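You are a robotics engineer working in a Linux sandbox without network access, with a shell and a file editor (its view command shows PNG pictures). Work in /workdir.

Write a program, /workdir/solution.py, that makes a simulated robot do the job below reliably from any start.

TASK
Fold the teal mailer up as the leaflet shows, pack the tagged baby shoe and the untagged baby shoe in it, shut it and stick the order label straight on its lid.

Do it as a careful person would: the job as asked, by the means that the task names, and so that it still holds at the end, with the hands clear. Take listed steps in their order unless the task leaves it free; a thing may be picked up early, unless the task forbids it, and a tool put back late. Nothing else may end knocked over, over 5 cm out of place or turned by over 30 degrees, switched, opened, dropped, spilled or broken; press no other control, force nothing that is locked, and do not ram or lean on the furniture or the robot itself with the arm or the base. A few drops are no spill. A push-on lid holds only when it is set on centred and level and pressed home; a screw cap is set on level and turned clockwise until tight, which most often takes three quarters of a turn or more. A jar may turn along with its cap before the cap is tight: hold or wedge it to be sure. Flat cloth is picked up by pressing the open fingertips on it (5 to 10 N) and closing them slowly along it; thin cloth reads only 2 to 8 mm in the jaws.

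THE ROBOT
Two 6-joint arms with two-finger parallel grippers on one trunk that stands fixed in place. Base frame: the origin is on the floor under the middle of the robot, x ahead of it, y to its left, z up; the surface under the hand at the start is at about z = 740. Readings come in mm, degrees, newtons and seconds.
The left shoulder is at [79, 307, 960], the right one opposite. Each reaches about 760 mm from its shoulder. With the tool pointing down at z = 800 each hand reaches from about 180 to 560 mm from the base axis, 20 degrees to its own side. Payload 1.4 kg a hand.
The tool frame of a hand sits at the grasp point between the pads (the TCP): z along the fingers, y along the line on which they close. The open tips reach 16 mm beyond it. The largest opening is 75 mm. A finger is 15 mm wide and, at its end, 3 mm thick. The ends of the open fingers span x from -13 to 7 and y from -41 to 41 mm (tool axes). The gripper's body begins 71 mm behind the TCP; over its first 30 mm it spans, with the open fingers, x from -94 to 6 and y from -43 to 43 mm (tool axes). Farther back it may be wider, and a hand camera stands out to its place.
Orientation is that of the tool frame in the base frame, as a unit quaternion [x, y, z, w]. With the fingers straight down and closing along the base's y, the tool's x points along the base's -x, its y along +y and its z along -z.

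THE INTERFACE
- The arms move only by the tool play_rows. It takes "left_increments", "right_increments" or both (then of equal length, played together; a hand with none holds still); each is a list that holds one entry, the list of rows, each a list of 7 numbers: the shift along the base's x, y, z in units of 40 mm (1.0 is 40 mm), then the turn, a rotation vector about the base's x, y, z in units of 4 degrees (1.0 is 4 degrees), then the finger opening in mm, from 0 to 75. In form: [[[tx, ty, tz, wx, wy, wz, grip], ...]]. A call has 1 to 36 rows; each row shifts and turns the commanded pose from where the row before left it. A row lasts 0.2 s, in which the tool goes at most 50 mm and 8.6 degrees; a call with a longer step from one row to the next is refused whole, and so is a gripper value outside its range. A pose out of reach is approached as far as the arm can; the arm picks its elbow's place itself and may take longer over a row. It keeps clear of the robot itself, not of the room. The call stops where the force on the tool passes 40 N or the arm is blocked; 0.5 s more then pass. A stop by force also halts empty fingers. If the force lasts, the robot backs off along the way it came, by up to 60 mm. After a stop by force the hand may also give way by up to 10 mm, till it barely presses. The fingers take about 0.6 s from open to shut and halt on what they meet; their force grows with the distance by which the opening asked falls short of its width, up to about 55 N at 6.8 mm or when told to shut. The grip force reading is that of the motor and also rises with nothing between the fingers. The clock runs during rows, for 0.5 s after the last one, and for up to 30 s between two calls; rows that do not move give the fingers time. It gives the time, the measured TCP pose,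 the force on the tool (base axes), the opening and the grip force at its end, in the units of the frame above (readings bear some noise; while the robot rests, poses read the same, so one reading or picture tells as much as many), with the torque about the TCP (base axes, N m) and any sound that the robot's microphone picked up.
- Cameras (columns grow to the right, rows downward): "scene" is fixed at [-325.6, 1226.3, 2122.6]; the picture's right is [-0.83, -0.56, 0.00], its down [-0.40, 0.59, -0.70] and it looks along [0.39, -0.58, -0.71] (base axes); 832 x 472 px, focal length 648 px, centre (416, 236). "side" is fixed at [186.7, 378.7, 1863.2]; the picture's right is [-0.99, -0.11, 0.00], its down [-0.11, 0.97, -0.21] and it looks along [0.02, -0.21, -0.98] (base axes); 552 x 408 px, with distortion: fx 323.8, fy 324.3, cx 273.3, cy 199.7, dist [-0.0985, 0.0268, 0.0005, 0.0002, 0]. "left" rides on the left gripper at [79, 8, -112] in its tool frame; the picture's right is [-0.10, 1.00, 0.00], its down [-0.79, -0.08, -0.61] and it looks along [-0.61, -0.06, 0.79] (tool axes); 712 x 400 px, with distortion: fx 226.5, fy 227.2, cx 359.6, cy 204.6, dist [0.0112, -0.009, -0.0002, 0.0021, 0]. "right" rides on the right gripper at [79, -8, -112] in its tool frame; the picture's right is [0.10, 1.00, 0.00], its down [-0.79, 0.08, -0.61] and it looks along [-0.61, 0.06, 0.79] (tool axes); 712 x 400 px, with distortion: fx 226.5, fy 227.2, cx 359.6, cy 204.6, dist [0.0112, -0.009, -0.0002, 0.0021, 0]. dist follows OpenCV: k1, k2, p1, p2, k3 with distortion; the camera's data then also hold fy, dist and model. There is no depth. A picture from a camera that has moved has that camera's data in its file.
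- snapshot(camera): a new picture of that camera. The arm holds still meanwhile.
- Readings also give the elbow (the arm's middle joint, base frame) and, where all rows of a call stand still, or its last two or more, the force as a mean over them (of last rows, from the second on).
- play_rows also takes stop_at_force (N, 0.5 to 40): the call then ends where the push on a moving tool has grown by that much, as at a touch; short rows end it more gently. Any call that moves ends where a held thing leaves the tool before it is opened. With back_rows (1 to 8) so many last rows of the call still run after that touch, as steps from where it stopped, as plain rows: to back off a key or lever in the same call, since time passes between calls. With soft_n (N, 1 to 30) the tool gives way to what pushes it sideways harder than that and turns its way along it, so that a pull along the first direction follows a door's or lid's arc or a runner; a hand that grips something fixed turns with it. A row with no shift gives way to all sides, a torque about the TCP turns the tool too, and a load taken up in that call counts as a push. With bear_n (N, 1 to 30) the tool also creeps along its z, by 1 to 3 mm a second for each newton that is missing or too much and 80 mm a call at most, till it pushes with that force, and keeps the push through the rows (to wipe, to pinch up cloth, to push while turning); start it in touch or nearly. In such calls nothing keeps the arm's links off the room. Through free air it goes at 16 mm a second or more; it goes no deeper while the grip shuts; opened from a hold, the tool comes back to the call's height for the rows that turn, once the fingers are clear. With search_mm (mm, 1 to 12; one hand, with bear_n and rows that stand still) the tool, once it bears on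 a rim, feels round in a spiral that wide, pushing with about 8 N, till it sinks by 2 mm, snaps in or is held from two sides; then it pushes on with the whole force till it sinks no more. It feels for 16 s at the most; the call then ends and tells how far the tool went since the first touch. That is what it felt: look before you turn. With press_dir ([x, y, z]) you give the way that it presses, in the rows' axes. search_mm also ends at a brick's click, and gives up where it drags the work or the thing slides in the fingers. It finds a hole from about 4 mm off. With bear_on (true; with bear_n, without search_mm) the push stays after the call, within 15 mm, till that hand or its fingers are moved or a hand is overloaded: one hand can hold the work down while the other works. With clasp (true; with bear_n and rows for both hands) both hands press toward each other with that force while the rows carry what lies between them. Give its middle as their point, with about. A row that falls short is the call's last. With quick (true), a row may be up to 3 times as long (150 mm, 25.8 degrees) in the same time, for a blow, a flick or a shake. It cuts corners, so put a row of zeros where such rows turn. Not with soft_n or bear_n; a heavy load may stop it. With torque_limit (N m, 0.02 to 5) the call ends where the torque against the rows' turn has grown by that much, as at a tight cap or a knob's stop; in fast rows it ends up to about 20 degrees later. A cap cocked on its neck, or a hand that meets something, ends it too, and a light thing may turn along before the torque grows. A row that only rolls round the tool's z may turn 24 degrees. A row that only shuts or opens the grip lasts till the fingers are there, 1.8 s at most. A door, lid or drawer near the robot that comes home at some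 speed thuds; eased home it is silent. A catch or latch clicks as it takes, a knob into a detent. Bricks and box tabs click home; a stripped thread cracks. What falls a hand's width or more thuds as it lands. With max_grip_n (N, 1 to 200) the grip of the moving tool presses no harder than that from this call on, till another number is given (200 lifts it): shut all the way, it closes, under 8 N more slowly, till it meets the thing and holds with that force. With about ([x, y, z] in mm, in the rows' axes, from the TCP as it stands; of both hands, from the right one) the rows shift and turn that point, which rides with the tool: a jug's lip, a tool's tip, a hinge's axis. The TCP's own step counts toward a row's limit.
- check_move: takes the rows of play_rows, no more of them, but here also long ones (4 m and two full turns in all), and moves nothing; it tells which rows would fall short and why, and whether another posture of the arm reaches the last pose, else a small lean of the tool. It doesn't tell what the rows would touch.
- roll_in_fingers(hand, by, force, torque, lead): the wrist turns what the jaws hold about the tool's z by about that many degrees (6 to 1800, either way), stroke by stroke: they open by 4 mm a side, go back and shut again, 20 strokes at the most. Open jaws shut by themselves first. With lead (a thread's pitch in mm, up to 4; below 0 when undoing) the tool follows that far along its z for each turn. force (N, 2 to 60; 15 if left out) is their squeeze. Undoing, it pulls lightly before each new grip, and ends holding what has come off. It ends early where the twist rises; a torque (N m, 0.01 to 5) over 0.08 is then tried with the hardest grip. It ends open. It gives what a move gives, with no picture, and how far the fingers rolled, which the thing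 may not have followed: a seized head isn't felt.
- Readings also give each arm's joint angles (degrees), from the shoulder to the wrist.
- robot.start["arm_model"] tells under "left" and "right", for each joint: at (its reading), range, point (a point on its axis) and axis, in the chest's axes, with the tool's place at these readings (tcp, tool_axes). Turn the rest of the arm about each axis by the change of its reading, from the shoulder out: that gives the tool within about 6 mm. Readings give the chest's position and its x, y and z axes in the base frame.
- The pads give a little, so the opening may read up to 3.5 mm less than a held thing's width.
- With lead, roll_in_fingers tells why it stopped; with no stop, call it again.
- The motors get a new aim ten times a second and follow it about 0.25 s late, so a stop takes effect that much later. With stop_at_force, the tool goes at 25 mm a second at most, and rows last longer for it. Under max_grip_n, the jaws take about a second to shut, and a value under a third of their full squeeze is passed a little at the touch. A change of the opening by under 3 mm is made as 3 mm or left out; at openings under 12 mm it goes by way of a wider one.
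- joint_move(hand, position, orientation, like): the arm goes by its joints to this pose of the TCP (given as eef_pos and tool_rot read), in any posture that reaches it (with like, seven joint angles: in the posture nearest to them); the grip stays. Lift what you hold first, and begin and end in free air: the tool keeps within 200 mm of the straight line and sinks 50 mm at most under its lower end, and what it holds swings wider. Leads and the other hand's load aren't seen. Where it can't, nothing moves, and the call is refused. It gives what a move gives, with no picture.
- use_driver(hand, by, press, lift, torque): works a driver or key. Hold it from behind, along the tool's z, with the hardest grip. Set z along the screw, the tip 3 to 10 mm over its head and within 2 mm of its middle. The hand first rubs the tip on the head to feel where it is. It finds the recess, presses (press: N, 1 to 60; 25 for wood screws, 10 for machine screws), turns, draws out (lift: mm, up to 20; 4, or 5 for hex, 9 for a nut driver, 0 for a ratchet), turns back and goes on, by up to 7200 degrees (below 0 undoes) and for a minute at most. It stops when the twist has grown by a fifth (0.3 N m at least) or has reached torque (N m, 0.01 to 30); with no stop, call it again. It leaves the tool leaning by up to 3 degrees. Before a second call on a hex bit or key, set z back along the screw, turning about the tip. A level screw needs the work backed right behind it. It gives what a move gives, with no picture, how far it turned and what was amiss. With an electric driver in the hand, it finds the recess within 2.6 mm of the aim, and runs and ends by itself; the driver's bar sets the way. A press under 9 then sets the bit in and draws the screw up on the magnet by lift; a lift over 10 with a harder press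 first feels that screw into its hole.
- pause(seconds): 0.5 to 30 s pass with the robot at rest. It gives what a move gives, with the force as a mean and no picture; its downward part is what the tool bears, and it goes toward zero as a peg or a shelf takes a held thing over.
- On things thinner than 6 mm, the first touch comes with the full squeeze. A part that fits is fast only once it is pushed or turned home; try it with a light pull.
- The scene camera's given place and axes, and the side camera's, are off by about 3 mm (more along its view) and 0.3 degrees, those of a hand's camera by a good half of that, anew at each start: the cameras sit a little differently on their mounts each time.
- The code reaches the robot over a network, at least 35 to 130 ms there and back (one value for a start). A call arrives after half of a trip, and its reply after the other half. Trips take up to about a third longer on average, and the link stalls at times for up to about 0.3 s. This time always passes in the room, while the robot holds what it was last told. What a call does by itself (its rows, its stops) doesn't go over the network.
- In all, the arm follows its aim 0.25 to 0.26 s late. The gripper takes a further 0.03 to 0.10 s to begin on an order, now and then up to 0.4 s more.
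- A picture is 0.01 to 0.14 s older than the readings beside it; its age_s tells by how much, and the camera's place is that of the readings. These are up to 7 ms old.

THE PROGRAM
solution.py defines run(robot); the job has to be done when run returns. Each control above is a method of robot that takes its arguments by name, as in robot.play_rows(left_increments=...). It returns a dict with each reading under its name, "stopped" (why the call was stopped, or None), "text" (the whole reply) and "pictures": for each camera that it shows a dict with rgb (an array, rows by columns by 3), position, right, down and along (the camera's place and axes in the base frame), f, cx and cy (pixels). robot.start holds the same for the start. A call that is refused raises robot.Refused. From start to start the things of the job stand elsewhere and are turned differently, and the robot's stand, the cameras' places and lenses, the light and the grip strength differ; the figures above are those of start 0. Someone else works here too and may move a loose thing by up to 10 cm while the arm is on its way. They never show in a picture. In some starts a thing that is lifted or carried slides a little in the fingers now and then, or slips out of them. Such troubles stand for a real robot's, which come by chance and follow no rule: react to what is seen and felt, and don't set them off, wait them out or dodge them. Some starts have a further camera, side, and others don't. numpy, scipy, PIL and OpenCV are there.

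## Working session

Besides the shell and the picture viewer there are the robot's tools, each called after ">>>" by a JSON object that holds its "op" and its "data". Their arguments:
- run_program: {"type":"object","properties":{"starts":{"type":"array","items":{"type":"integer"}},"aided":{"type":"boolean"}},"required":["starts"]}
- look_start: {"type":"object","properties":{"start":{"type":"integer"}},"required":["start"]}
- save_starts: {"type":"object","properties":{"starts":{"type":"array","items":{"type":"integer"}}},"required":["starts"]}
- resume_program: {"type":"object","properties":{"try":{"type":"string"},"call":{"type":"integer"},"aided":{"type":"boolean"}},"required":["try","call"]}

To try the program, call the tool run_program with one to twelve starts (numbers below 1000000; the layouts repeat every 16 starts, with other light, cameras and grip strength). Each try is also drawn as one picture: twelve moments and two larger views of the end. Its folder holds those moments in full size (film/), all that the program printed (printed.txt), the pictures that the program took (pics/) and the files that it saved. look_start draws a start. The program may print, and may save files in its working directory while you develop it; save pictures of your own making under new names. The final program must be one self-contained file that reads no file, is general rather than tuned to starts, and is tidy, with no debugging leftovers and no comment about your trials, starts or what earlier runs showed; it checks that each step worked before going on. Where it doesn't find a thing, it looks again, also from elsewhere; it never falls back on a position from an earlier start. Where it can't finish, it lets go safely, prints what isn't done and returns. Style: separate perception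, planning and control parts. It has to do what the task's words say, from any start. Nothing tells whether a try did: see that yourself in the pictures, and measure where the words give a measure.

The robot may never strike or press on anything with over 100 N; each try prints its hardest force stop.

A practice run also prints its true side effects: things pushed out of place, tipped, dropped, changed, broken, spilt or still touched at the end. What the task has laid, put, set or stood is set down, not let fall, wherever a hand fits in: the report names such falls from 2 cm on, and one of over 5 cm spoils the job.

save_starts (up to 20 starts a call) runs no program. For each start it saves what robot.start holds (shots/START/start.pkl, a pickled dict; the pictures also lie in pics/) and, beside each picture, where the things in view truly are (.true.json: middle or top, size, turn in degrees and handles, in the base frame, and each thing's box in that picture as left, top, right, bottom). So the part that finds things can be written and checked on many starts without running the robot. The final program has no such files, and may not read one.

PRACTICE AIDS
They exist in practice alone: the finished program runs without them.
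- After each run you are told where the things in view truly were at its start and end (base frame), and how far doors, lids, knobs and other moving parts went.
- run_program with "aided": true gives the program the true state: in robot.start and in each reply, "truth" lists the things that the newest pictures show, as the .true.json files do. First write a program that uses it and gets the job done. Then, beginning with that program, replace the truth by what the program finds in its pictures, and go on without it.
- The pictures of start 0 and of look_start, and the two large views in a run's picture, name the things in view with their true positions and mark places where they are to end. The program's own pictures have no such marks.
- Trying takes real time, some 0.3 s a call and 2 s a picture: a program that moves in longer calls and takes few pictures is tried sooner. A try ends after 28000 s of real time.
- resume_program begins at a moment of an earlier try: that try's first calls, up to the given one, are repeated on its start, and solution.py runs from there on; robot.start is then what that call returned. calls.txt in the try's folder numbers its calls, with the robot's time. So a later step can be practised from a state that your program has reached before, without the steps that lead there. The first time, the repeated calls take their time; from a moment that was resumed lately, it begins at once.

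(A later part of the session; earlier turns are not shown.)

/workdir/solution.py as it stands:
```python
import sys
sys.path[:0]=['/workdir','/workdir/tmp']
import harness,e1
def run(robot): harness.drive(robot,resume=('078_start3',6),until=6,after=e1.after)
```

```bash
cd /workdir && cat tmp/s041.py tmp/s044.py | cut -c1-220; cat runs/045*/solution.py | cut -c1-200 | tail -12; grep -h "^lift" runs/04[1-5]*/printed.txt runs/04[1-5]*/log.txt 2>/dev/null | head -20
```

```text
import sys
sys.path.insert(0,'/workdir')
from dev import *
def run(robot):
    r=resume(robot,'038','held2')
    try: exp(r)
    finally: r.done()
def wing(r,h,sy,x=195):
    run=sy*Y;hinge=np.array([x,sy*77.4,0]);L=50.1;k=.002
    R=att(20,0,90);s=np.sign(R[:,1]@-run);tp=np.array([5,3*s,16])
    u=lambda a:run*cosd(a)+Z*sind(a);t=lambda a:Z*cosd(a)-run*sind(a)
    hold=lambda b: r.go('left',r.w('left',att(45),[0,0,16],[-155,-10,1.7],[0,b*sy,-14]),speed=60)
    hold(3)
    R1=r.lift(h,R,tp,hinge[:2],run[:2],L,k,36,mid=26,var=[(-4,4.5,.6)]*3,down=4.5);r.look(h)
    r.go(h,r.w(h,R,tp,hinge+L*u(36)+15*run+5*Z),r.w(h,R,tp,hinge+60*run+8*Z),r.w(h,R,tp,hinge+58*run+3*Z),speed=80);r.look(h)
    c=tp+[0,2*s,-7]
    r.go(h,*[r.w(h,R,c,hinge+L*u(a),mf(a,k)/L*t(a)-F*u(a)) for a,F in((12,0),(12,4),(25,4),(40,3),(55,2))],speed=40);r.say(r.now(h,tp));r.look(h)
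    r.go(h,*[r.w(h,R,tp,hinge+q*u(a),(mf(a,k)/q+e)*t(a)) for q,a,e in((35,75,0),(35,100,0),(35,125,0))],speed=50);r.say(r.now(h,tp));r.look(h)
    hold(0)
    r.go(h,*[r.w(h,R,tp,hinge+q*u(a),(mf(a,k)/q+e)*t(a)) for q,a,e in((36,150,0),(36,170,1),(36,175,6))],speed=40);r.say(r.now(h,tp));r.look(h)
    r.go(h,*[r.w(h,R,tp,hinge+q*u(a)) for q,a in((36,165),(40,130),(65,100))],speed=100);r.look(h,'scene')
def exp(r):
    h,g='right','left'
    r.off(g,70);r.press(g,att(45),[-155,-10],14)
    r.ck('onlid')
    wing(r,h,1);r.ck('far')
    wing(r,h,-1);r.ck('near')
    h,g='right','left';y=-10;tp=[3,3,16]
    r.go(g,r.w(g,att(45),[0,0,16],[-155,-10,1.7],[-3,0,-14]),speed=60)
    r.go(h,r.w(h,att(20,0,90),tp,[200,-90,90]),r.w(h,att(0),tp,[300,y,90]),speed=200)
    r.flap(h,lambda a:att(np.interp(a,[30,100],[0,25])),[241.8,y],[1,0],53,.003,160,F=6,press=1)
    r.ck('tuck')
    r.off(g,90);r.go(g,r.w(g,att(22),[0,0,16],[20,y,90]),speed=200);r.press(g,att(22),[20,y],20);r.ck('held3')
    tp=[0,3,16];R=att(25)
    r.go(h,r.w(h,R,tp,[285,y,70]),r.w(h,R,tp,[270,y,12]),speed=120)
    H=np.array([100,y,0]);u=lambda a:np.array([cosd(a),0,sind(a)])
    r.go(h,*[r.w(h,R,tp,H+143*u(a),t*tang(a)-F*u(a)) for a,t,F in((4,0,0),(4,0,4),(20,.5,4),(35,.7,4))],speed=50);r.say(r.now(h,tp));r.look(h)
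    r.go(h,*[r.w(h,R,tp,H+143*u(a),t*tang(a)-F*u(a)) for a,t,F in((50,.8,4),(62,1,3))],speed=50);r.say(r.now(h,tp));r.look(h,'scene')
    r.go(h,r.w(h,R,tp,H+165*u(62)),r.w(h,R,tp,H+180*u(30)),speed=100);r.look(h,'scene');r.ck('raised')
lift -4 4.5 0.6 [196.4 132.4  -1.3] [196.7 124.4  -1.6] r 49.0 a 28.4 True
lift -4 4.5 0.6 [ 195.8 -136.7   -0.8] [196.1 -61.5  10.5] r 18.2 a 85.3 False
lift -4 4.5 0.6 [ 195.2 -135.9   -0.6] [194.4 -60.4  10.1] r 18.1 a 82.4 False
lift -4 4.5 0.6 [ 195.4 -135.9   -0.6] [194.4 -60.4   9.9] r 17.8 a 85.2 False
lift -4 4.5 0.6 [ 195.7 -136.9   -0.8] [ 195.9 -124.4   -0.5] r 48.0 a 27.2 True
lift -4 6 0.6 [294.3 -84.   -0.9] [280.9 -81.8  -0.6] r 15.1 a 55.8 False
lift -4 6 0.6 [293.  -84.5  -0.8] [272.9 -79.9  -0.6] r 14.9 a 49.9 False
lift -4 6 0.6 [294.  -84.1  -1. ] [271.5 -78.6  -0.5] r 14.9 a 53.4 False
lift -4 4.5 0.6 [ 196.3 -137.5   -0.7] [ 194.4 -125.4   -0.5] r 48.5 a 27.1 True
lift -4 6 0.6 [301.4 -11.6  -1.1] [292.2 -12.   -1.3] r 49.2 a 20.6 True
lift -4 6 0.6 [301.7 -12.1  -1.5] [292.2 -11.8  -0.9] r 49.0 a 20.1 Truecat: tmp/s044.py: No such file or directory
```

```bash
cd /workdir && cat src/d_routes.py
```

```text
# =============================================================================
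# Planning: where to work, and how to get there
# =============================================================================

STAND = [(np.eye(4), (-400, -440, 850), (155, 440, 895)), (np.eye(4), (-400, -150, 0), (70, 150, 890))]
TABLE = (np.eye(4), (0, -2000, 500), (2000, 2000, TABLE_Z))
FACING_AWAY = -90.0


def shortfall(value, wanted):
    """Penalty for a value that falls short."""
    return np.maximum(0.0, wanted - value) ** 2 / 10


def nearer_hand(frame):
    return "left" if frame[1, 3] > 0 else "right"


def spheres_at(hand, way):
    return arm_spheres(hand, inverse(hand, way.tool), way.opening)


def free_room(spheres, obstacles):
    return min(obstacles.clearance(spheres[BELOW_ELBOW]), own_gap(spheres))


def strain(model, way, obstacles):
    """Penalty of a waypoint for a stretched arm, joints near their limits and a hand near the table or obstacles."""
    q = model.joints(way.tool)
    margin, spheres = joint_margin(q), model.spheres(q, way.opening)
    body = spheres[PALM.start:HAND.stop]
    return (shortfall(margin, 14) + 100 * (margin < 1) + shortfall(q[2], 52) / 3
            + shortfall(free_room(spheres, obstacles), 25) + 3 * shortfall((body[:, 2] - body[:, 3]).min() - TABLE_Z, 10))


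def spread_out(points, count):
    """Numbers of so many points, picked to lie far from each other."""
    distances = np.linalg.norm(points - points.mean(0), axis=1)
    picked = []
    for _ in range(min(count, len(points))):
        picked.append(int(distances.argmax()))
        distances = np.linalg.norm(points[:, None] - points[picked], axis=2).min(1)
    return picked


def rest_way(hand):
    """Where a hand waits, out of the other's way and looking down on its side of the table."""
    return Way(place(spin(Z * -SIDE[hand] * 10) @ DOWN, TIP, (290, SIDE[hand] * 380, TABLE_Z + 195)), 75)


def outward_way(hand, x=400.0, y=230.0):
    """A hand's camera looks out over its own side of the table."""
    return Way(place(spin(Z * SIDE[hand] * 60) @ DOWN, TIP, (x, SIDE[hand] * y, TABLE_Z + 180)), 75)


def viewpoints():
    """Hands and places from which to look for a thing that is missing."""
    for hand in HANDS:
        yield hand, outward_way(hand)
        yield hand, Bench(hand).way(attitude(10, 15, 40), TIP, (80, 0, 190), 75).on(planar(400, 0, FACING_AWAY))
        yield hand, outward_way(hand, 470, 380)
        yield hand, outward_way(hand, 280, 380)
        yield hand, rest_way(hand)


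def plan_travel(model, start, goal, obstacles, other_arm, load):
    """Steps (joint angles, opening) from one waypoint to another, and the least gap to the other arm."""
    def rise(way, height):
        lift = max(0.0, TABLE_Z + height - apply(way.tool, TIP)[2])
        steps = np.linspace(0, lift, int(np.ceil(lift / 22)) + 1)
        return [(model.reach(way.lifted(step).tool), way.opening) for step in steps]

    def swing(a, b):
        count = int(max(np.abs(a - b).max() / 4, gap(forward(model.hand, a), forward(model.hand, b))[0] / 22)) + 1
        return [(q, goal.opening) for q in np.linspace(a, b, count + 1)[1:]]

    def gaps(q, opening):
        arm = model.spheres(q, opening)
        spheres = np.vstack([arm[BELOW_ELBOW], carried(model.tool_at(q), load)]) if len(load) else arm[BELOW_ELBOW]
        return obstacles.clearance(spheres), own_gap(arm), clearance(spheres, other_arm)

    best = (np.inf,)
    rest = model.joints(rest_way(model.hand).tool)
    for by_rest, height in itertools.product((False, True), (0, 60, 100, 140, 180, 220)):
        up, down = rise(start, height), rise(goal, height)[::-1]
        stops = [up[-1][0]] + [rest] * by_rest + [down[0][0]]
        across = [step for a, b in zip(stops, stops[1:]) for step in swing(a, b)]
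        hurry = 2.0 * (len(up) + len(down)) + len(across)
        if hurry < best[0]:
            found = np.array([gaps(*step) for step in up[1:] + across + down[1:]])
            cost = hurry + shortfall(found.min(1), 30).sum()
            if cost < best[0]:
                best = (cost, up + up[-1:] + across[1::2] + down[:1] + down, found[:, 2].min())
    return best[1:]


def calibration_ways(model, picture, blank, obstacles, heights, count, posture):
    """Places, far apart in joint space, from which a hand's camera sees much of the blank."""
    outline = apply(blank, outline_samples(BLANK_OUTLINE, 30.0)[0])
    middle = planar(*apply(blank, 60 * Y)[:2], FACING_AWAY)
    ways, joints, seen = [], [], []
    for inward, ahead, yaw, *target in itertools.product((0, 25, 48), (-6, 10, 25), (-25, 15, 55, 95),
                                                         (-40, 70, 180, 290), (-90, 0, 70), heights):
        way = Bench(model.hand).way(attitude(inward, ahead, yaw), TIP, target, 75).on(middle)
        q = inverse(model.hand, way.tool)
        if joint_margin(q) > 10 and q[1] > -28 and free_room(arm_spheres(model.hand, q, 75), obstacles) > 35:
            ways.append(way)
            joints.append(q)
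            seen.append(picture.shows(picture.project(outline, way.tool @ model.mount)).mean())
    good = np.flatnonzero(np.array(seen) >= min(0.6, np.percentile(seen, 75)))
    left = list(good[spread_out(np.array(joints)[good] * (1.5, 1.5, 1, 1, 1, 0.6), count)])
    ordered = []
    while left:
        left.sort(key=lambda index: -np.abs(joints[index] - posture).max())
        posture = joints[left[-1]]
        ordered.append(ways[left.pop()])
    return ordered


def rim_of(mailer):
    """Points all over the mailer's rims, in its own frame."""
    frames = mailer.moved_to(np.eye(4)).frames()[RIM_PANEL[::5]]
    return np.einsum("nij,nj->ni", frames[:, :3, :3], RIM_POINTS[::5]) + frames[:, :3, 3]


class Stance:
    """The best place for the mailer, near a given heading, for the hands to make some moves at it."""

    def __init__(self, moves, mailer, yaw, room, models):
        self.yaw, self.room, self.models = yaw, room, models
        self.obstacles, self.rim = Blocks(room.fixtures() + STAND), rim_of(mailer)
        self.least_support = -20 if mailer.folds["back"] < 30 else 10
        self.edges = [move.edge for move in moves if isinstance(move, Flap)]
        ways = [pair for move in moves for pair in move.ways()]
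        features = [np.r_[1e4 * SIDE[hand], way.tool[:3, 3], 150 * way.tool[:3, :3].ravel()] for hand, way in ways]
        self.ways = [ways[index] for index in spread_out(np.array(features), 48)]
        self.frame = self.search()
        self.least = self.cost(self.frame)

    def cost(self, frame, bound=np.inf):
        room = self.obstacles.distance(apply(frame, self.rim)).min()
        off_brink = np.array([abs(self.room.support(apply(frame, edge)) - 3) for edge in self.edges])
        cost = (wrap(heading(frame) - self.yaw) ** 2 / 40 + 3 * shortfall(room, 18) + shortfall(room, 40) / 4
                + (6 * shortfall(off_brink, 17) + shortfall(off_brink, 36) / 5).sum()
                + shortfall(min(map(self.room.support, apply(frame, PANEL_CORNERS[0]))), self.least_support))
        for hand, way in self.ways:
            if cost < bound:
                cost += strain(self.models[hand], way.on(frame), self.obstacles)
        return cost

    def search(self):
        best = (np.inf, None)

        def consider(x, y, yaw):
            pull = np.hypot(x - 380, y) / 60
            return min(best, (pull + self.cost(planar(x, y, yaw), best[0] - pull), (x, y, yaw)))

        for aside, y, x in itertools.product((0, -22, 22), sorted(range(-160, 241, 40), key=abs), range(300, 501, 40)):
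            best = consider(x, y, self.yaw + aside)
        for step in (20, 20, 10, 10, 5):
            for move in np.vstack([np.eye(3), -np.eye(3)]) * (step, step, step / 3):
                best = consider(*(best[1] + move))
        return planar(*best[1])

    def room_needed(self):
        """Spheres that cover the hands at their work."""
        return np.vstack([spheres_at(hand, way.on(self.frame))[HAND] for hand, way in self.ways])


def plan_stances(moves, *setting):
    """For each move's name its stance: one for all if there is room for that, else several."""
    stance = Stance(moves, *setting)
    if stance.least < 30 or len(moves) == 1:
        return {move.name: stance for move in moves}
    return plan_stances(moves[:len(moves) // 2], *setting) | plan_stances(moves[len(moves) // 2:], *setting)


def along(frames, spacing):
    """Frames on a route, with a turn of one degree counted as two millimetres."""
    return [blend(a, b, t) for a, b in zip(frames, frames[1:])
            for t in np.linspace(0, 1, int(np.dot(gap(a, b), (1, 2)) / spacing) + 2)[1:]]


def plan_route(mailer, goal, room):
    """Frames through which the mailer slides to a goal, clear of the fixtures and of the table's edge."""
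    obstacles, rim = Blocks(room.fixtures() + STAND), rim_of(mailer)

    def cost(route):
        return 3 * len(route) + sum(1.2 + shortfall(obstacles.distance(apply(frame, rim)).min(), 35) / 2
                                    + shortfall(room.support(apply(frame, 20 * Y)), 70) / 2
                                    for frame in along(route, 25))

    direct = [mailer.frame, goal]
    middle = blend(*direct, 0.5)[:3, 3]
    return min([direct] + [[mailer.frame, pose(blend(*direct, t)[:3, :3], middle + (x, y, 0)), goal]
                           for x, y, t in itertools.product((-70, 0, 70), range(-140, 141, 70), (0, 0.5, 1))], key=cost)


def room_on_route(mailer, route):
    """Spheres that cover the mailer on a route."""
    points = np.vstack([apply(frame, rim_of(mailer)) for frame in route[:1] + along(route, 30)])
    return np.c_[points, np.full(len(points), 15.0)]


class Stroke:
    """Both hands press on the flat blank and slide it along; the ways lie in the base frame.

    The fingers creep on the card, so they go a little too far, and they press on small panels, where they hold best."""

    FORCE = 10.0
    SPOTS = raised(mirrored([(112, -90), (177, 0), (115, 0), (112, 90), (102, 195), (50, 268)]), CARD)

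    def __init__(self, start, goal, spots):
        self.start, self.goal, self.spots = start, goal, spots

    def spot(self, hand, t):
        return apply(blend(self.start, self.goal, t), self.spots[hand])

    def way(self, hand, t, push=(0, 0, 0)):
        out = (self.spot(hand, 0.5) - arm_root(hand)) * (1, 1, 0)
        lean = np.cross(unit(out), Z) * np.interp(np.linalg.norm(out), (240, 480), (0, 32)) - X * SIDE[hand] * 12
        rotation = spin(lean) @ spin(Z * -SIDE[hand] * 20) @ DOWN
        return Way(place(rotation, TIP, self.spot(hand, t)), 0, push)

    def landing(self, hand):
        return [self.way(hand, 0).lifted(4)] + [self.way(hand, 0, -force * Z) for force in (1, 3, self.FORCE)]

    def sliding(self, hand):
        length = max(np.linalg.norm(self.spot(who, 1) - self.spot(who, 0)) for who in HANDS)
        ways = []
        for t in np.linspace(0, 1.08 + 5 / (length + 5), int(length / 30) + 3):
            onward = 100 * (self.spot(hand, t + 0.01) - self.spot(hand, t))
            apart = unit(self.spot(hand, t) - self.spot(OTHER[hand], t))
            ways.append(self.way(hand, t, self.FORCE * (0.52 * onward / (np.linalg.norm(onward) + 2) + apart / 12 - Z)))
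        last = ways[-1].tool
        return ways + [Way(last, 0, -4 * Z), Way(last, 0), Way(last, 0).lifted(15), Way(last, 0).lifted(70)]


def plan_stroke(route, room, models):
    """A stroke over the first part of a route."""
    distance, angle = gap(*route[:2])
    goal = blend(*route[:2], 1 / np.ceil(max(distance / 220, angle / 52, 1e-3)))
    obstacles, times = Blocks(room.fixtures() + room.shoe_boxes() + STAND), (0, 0.6, 1.2)

    def alone(hand, spot):
        stroke = Stroke(route[0], goal, {hand: spot})
        return sum(strain(models[hand], stroke.way(hand, t).lifted(height), obstacles)
                   + shortfall(room.support(stroke.spot(hand, t)), 35) / 2 for t in times for height in (0, 75)), spot

    def together(choice):
        costs, spots = zip(*choice)
        stroke = Stroke(route[0], goal, dict(zip(HANDS, spots)))
        apart = np.array([stroke.spot("left", t) - stroke.spot("right", t) for t in times])
        return sum(costs) + shortfall(apart[:, 1].min(), 130) + shortfall(np.linalg.norm(apart[0]), 290) / 100, stroke

    choices = itertools.product(*[[alone(hand, spot) for spot in Stroke.SPOTS] for hand in HANDS])
    return min(map(together, choices), key=lambda option: option[0])[1]


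def plan_carry(mailer, route, room, models):
    """A hand, its pinch on the front wall in the mailer's frame, and as much of a route as it can draw it along."""
    obstacles, frames = Blocks(room.fixtures() + STAND), route[:1] + along(route, 60)
    lean = 90 - mailer.folds["front"]
    options = []
    for hand, side, tilt, x in itertools.product(HANDS, (1, -1), (-15, 0, 20, 35), (-25, 25)):
        rotation = facing(ray(0.6 * lean - 90, Y), side * X) @ spin(Y * -tilt)
        way = Way(pose(rotation, (x, -WALL_Y - 40 * sind(lean), 40)), 36)
        costs = np.cumsum([strain(models[hand], way.on(frame), obstacles) for frame in frames]) + abs(tilt - 15) / 20
        options += [(costs[last] + 40 * np.sqrt(len(frames) - 1 - last), hand, way, frames[1:last + 1])
                    for last in range(1, len(frames))]
    return min(options, key=lambda option: option[0])[1:]


class ShoeGrip:
    """A grip across a shoe's middle, pitched along the shoe; a skew or a roll helps where reach is short."""

    HEIGHT, OPENING = 20.0, 72.0

    def __init__(self, hand, turned, pitch, skew, roll):
        self.hand = hand
        self.holding = spin(Y * -pitch) @ DOWN
        self.taking = spin(Z * (turned + skew)) @ spin(X * roll) @ self.holding
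        self.awkwardness = abs(pitch - 10) / 10 + abs(skew) / 3 + abs(roll) / 1.5

    def take(self, shoe):
        return Way(place(self.taking, TIP, self.HEIGHT * Z), self.OPENING).on(shoe)

    def put(self, spot):
        return Way(place(self.holding, TIP, (self.HEIGHT + 1) * Z), 0).on(spot)

    def load(self):
        """Spheres that cover the held shoe, in the tool's frame."""
        ends = np.array([[-36, 0, 0], [36, 0, 0]]) @ self.holding + TIP
        return beads(*ends, 22, 4)


def plan_shoe_grip(shoe, spots, obstacles, models):
    """The best grip on a shoe that is to go to a spot, given for each hand that may do it."""
    def cost(grip):
        ways = [grip.take(shoe), grip.take(shoe).lifted(70), grip.put(spots[grip.hand])]
        return grip.awkwardness + sum(strain(models[grip.hand], way, obstacles) for way in ways)

    grips = [ShoeGrip(*choice) for choice in
             itertools.product(spots, (0, 180), (-10, 10, 25, 40), (0, -15, 15), (0, -12, 12, -24, 24))]
    best = (np.inf, None)
    for grip in sorted(grips, key=lambda grip: grip.awkwardness):
        if grip.awkwardness < best[0] and cost(grip) < best[0]:
            best = (cost(grip), grip)
    return best[1]


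def box_spots(frame, y):
    """For each hand the frame in which it sets a shoe down in the box."""
    return {hand: frame @ shift(0, y, 1) @ turn(Z, 90 - 90 * SIDE[hand]) for hand in HANDS}


class Packing:
    """The hands that have shoes on their side put them in the box."""

    ROWS = (23.0, -25.0)

    def __init__(self, shoes):
        self.name, self.hands = "shoes", {nearer_hand(shoe) for shoe in shoes}

    def ways(self):
        return [(hand, ShoeGrip(hand, 0, 25, 0, 0).put(box_spots(np.eye(4), y)[hand]).lifted(80))
                for hand in sorted(self.hands) for y in self.ROWS]


def plan_parking(shoe, others, needed, room, models):
    """For the hand on its side, a free spot for a shoe that is in the way."""
    hand = nearer_hand(shoe)
    obstacles, grip = Blocks(room.fixtures() + STAND + others), ShoeGrip(hand, 0, 10, 0, 0)

    def cost(spot):
        ends = apply(spot, [(-60, 0, 0), (60, 0, 0)])
        return (shortfall(Blocks([shoe_box(spot)]).clearance(needed), 60) / 2 + gap(spot, shoe)[0] / 40
                + strain(models[hand], grip.take(spot), obstacles) + shortfall(obstacles.distance(ends).min(), 45)
                + sum(shortfall(room.support(end), 40) for end in ends))

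    return {hand: min((planar(x, SIDE[hand] * y, SIDE[hand] * yaw) for x, y, yaw
                       in itertools.product(range(260, 581, 40), range(300, 661, 40), (0, 60))), key=cost)}


def plan_label_grips(label, room, models):
    """For each side that the camera may be on, the best pinch on the label, with its penalty."""
    hand = nearer_hand(label)
    obstacles = Blocks(room.fixtures()[:1] + STAND)

    def cost(grip):
        return abs(grip.skew) / 4 + sum(strain(models[hand], way.on(label), obstacles)
                                        for way in (grip.hover(), grip.pinch(), grip.peeling()[-1]))

    grips = [min((LabelGrip(hand, skew, side) for skew in range(-32, 33, 8)), key=cost) for side in (1, -1)]
    return [(cost(grip), grip) for grip in grips]
```

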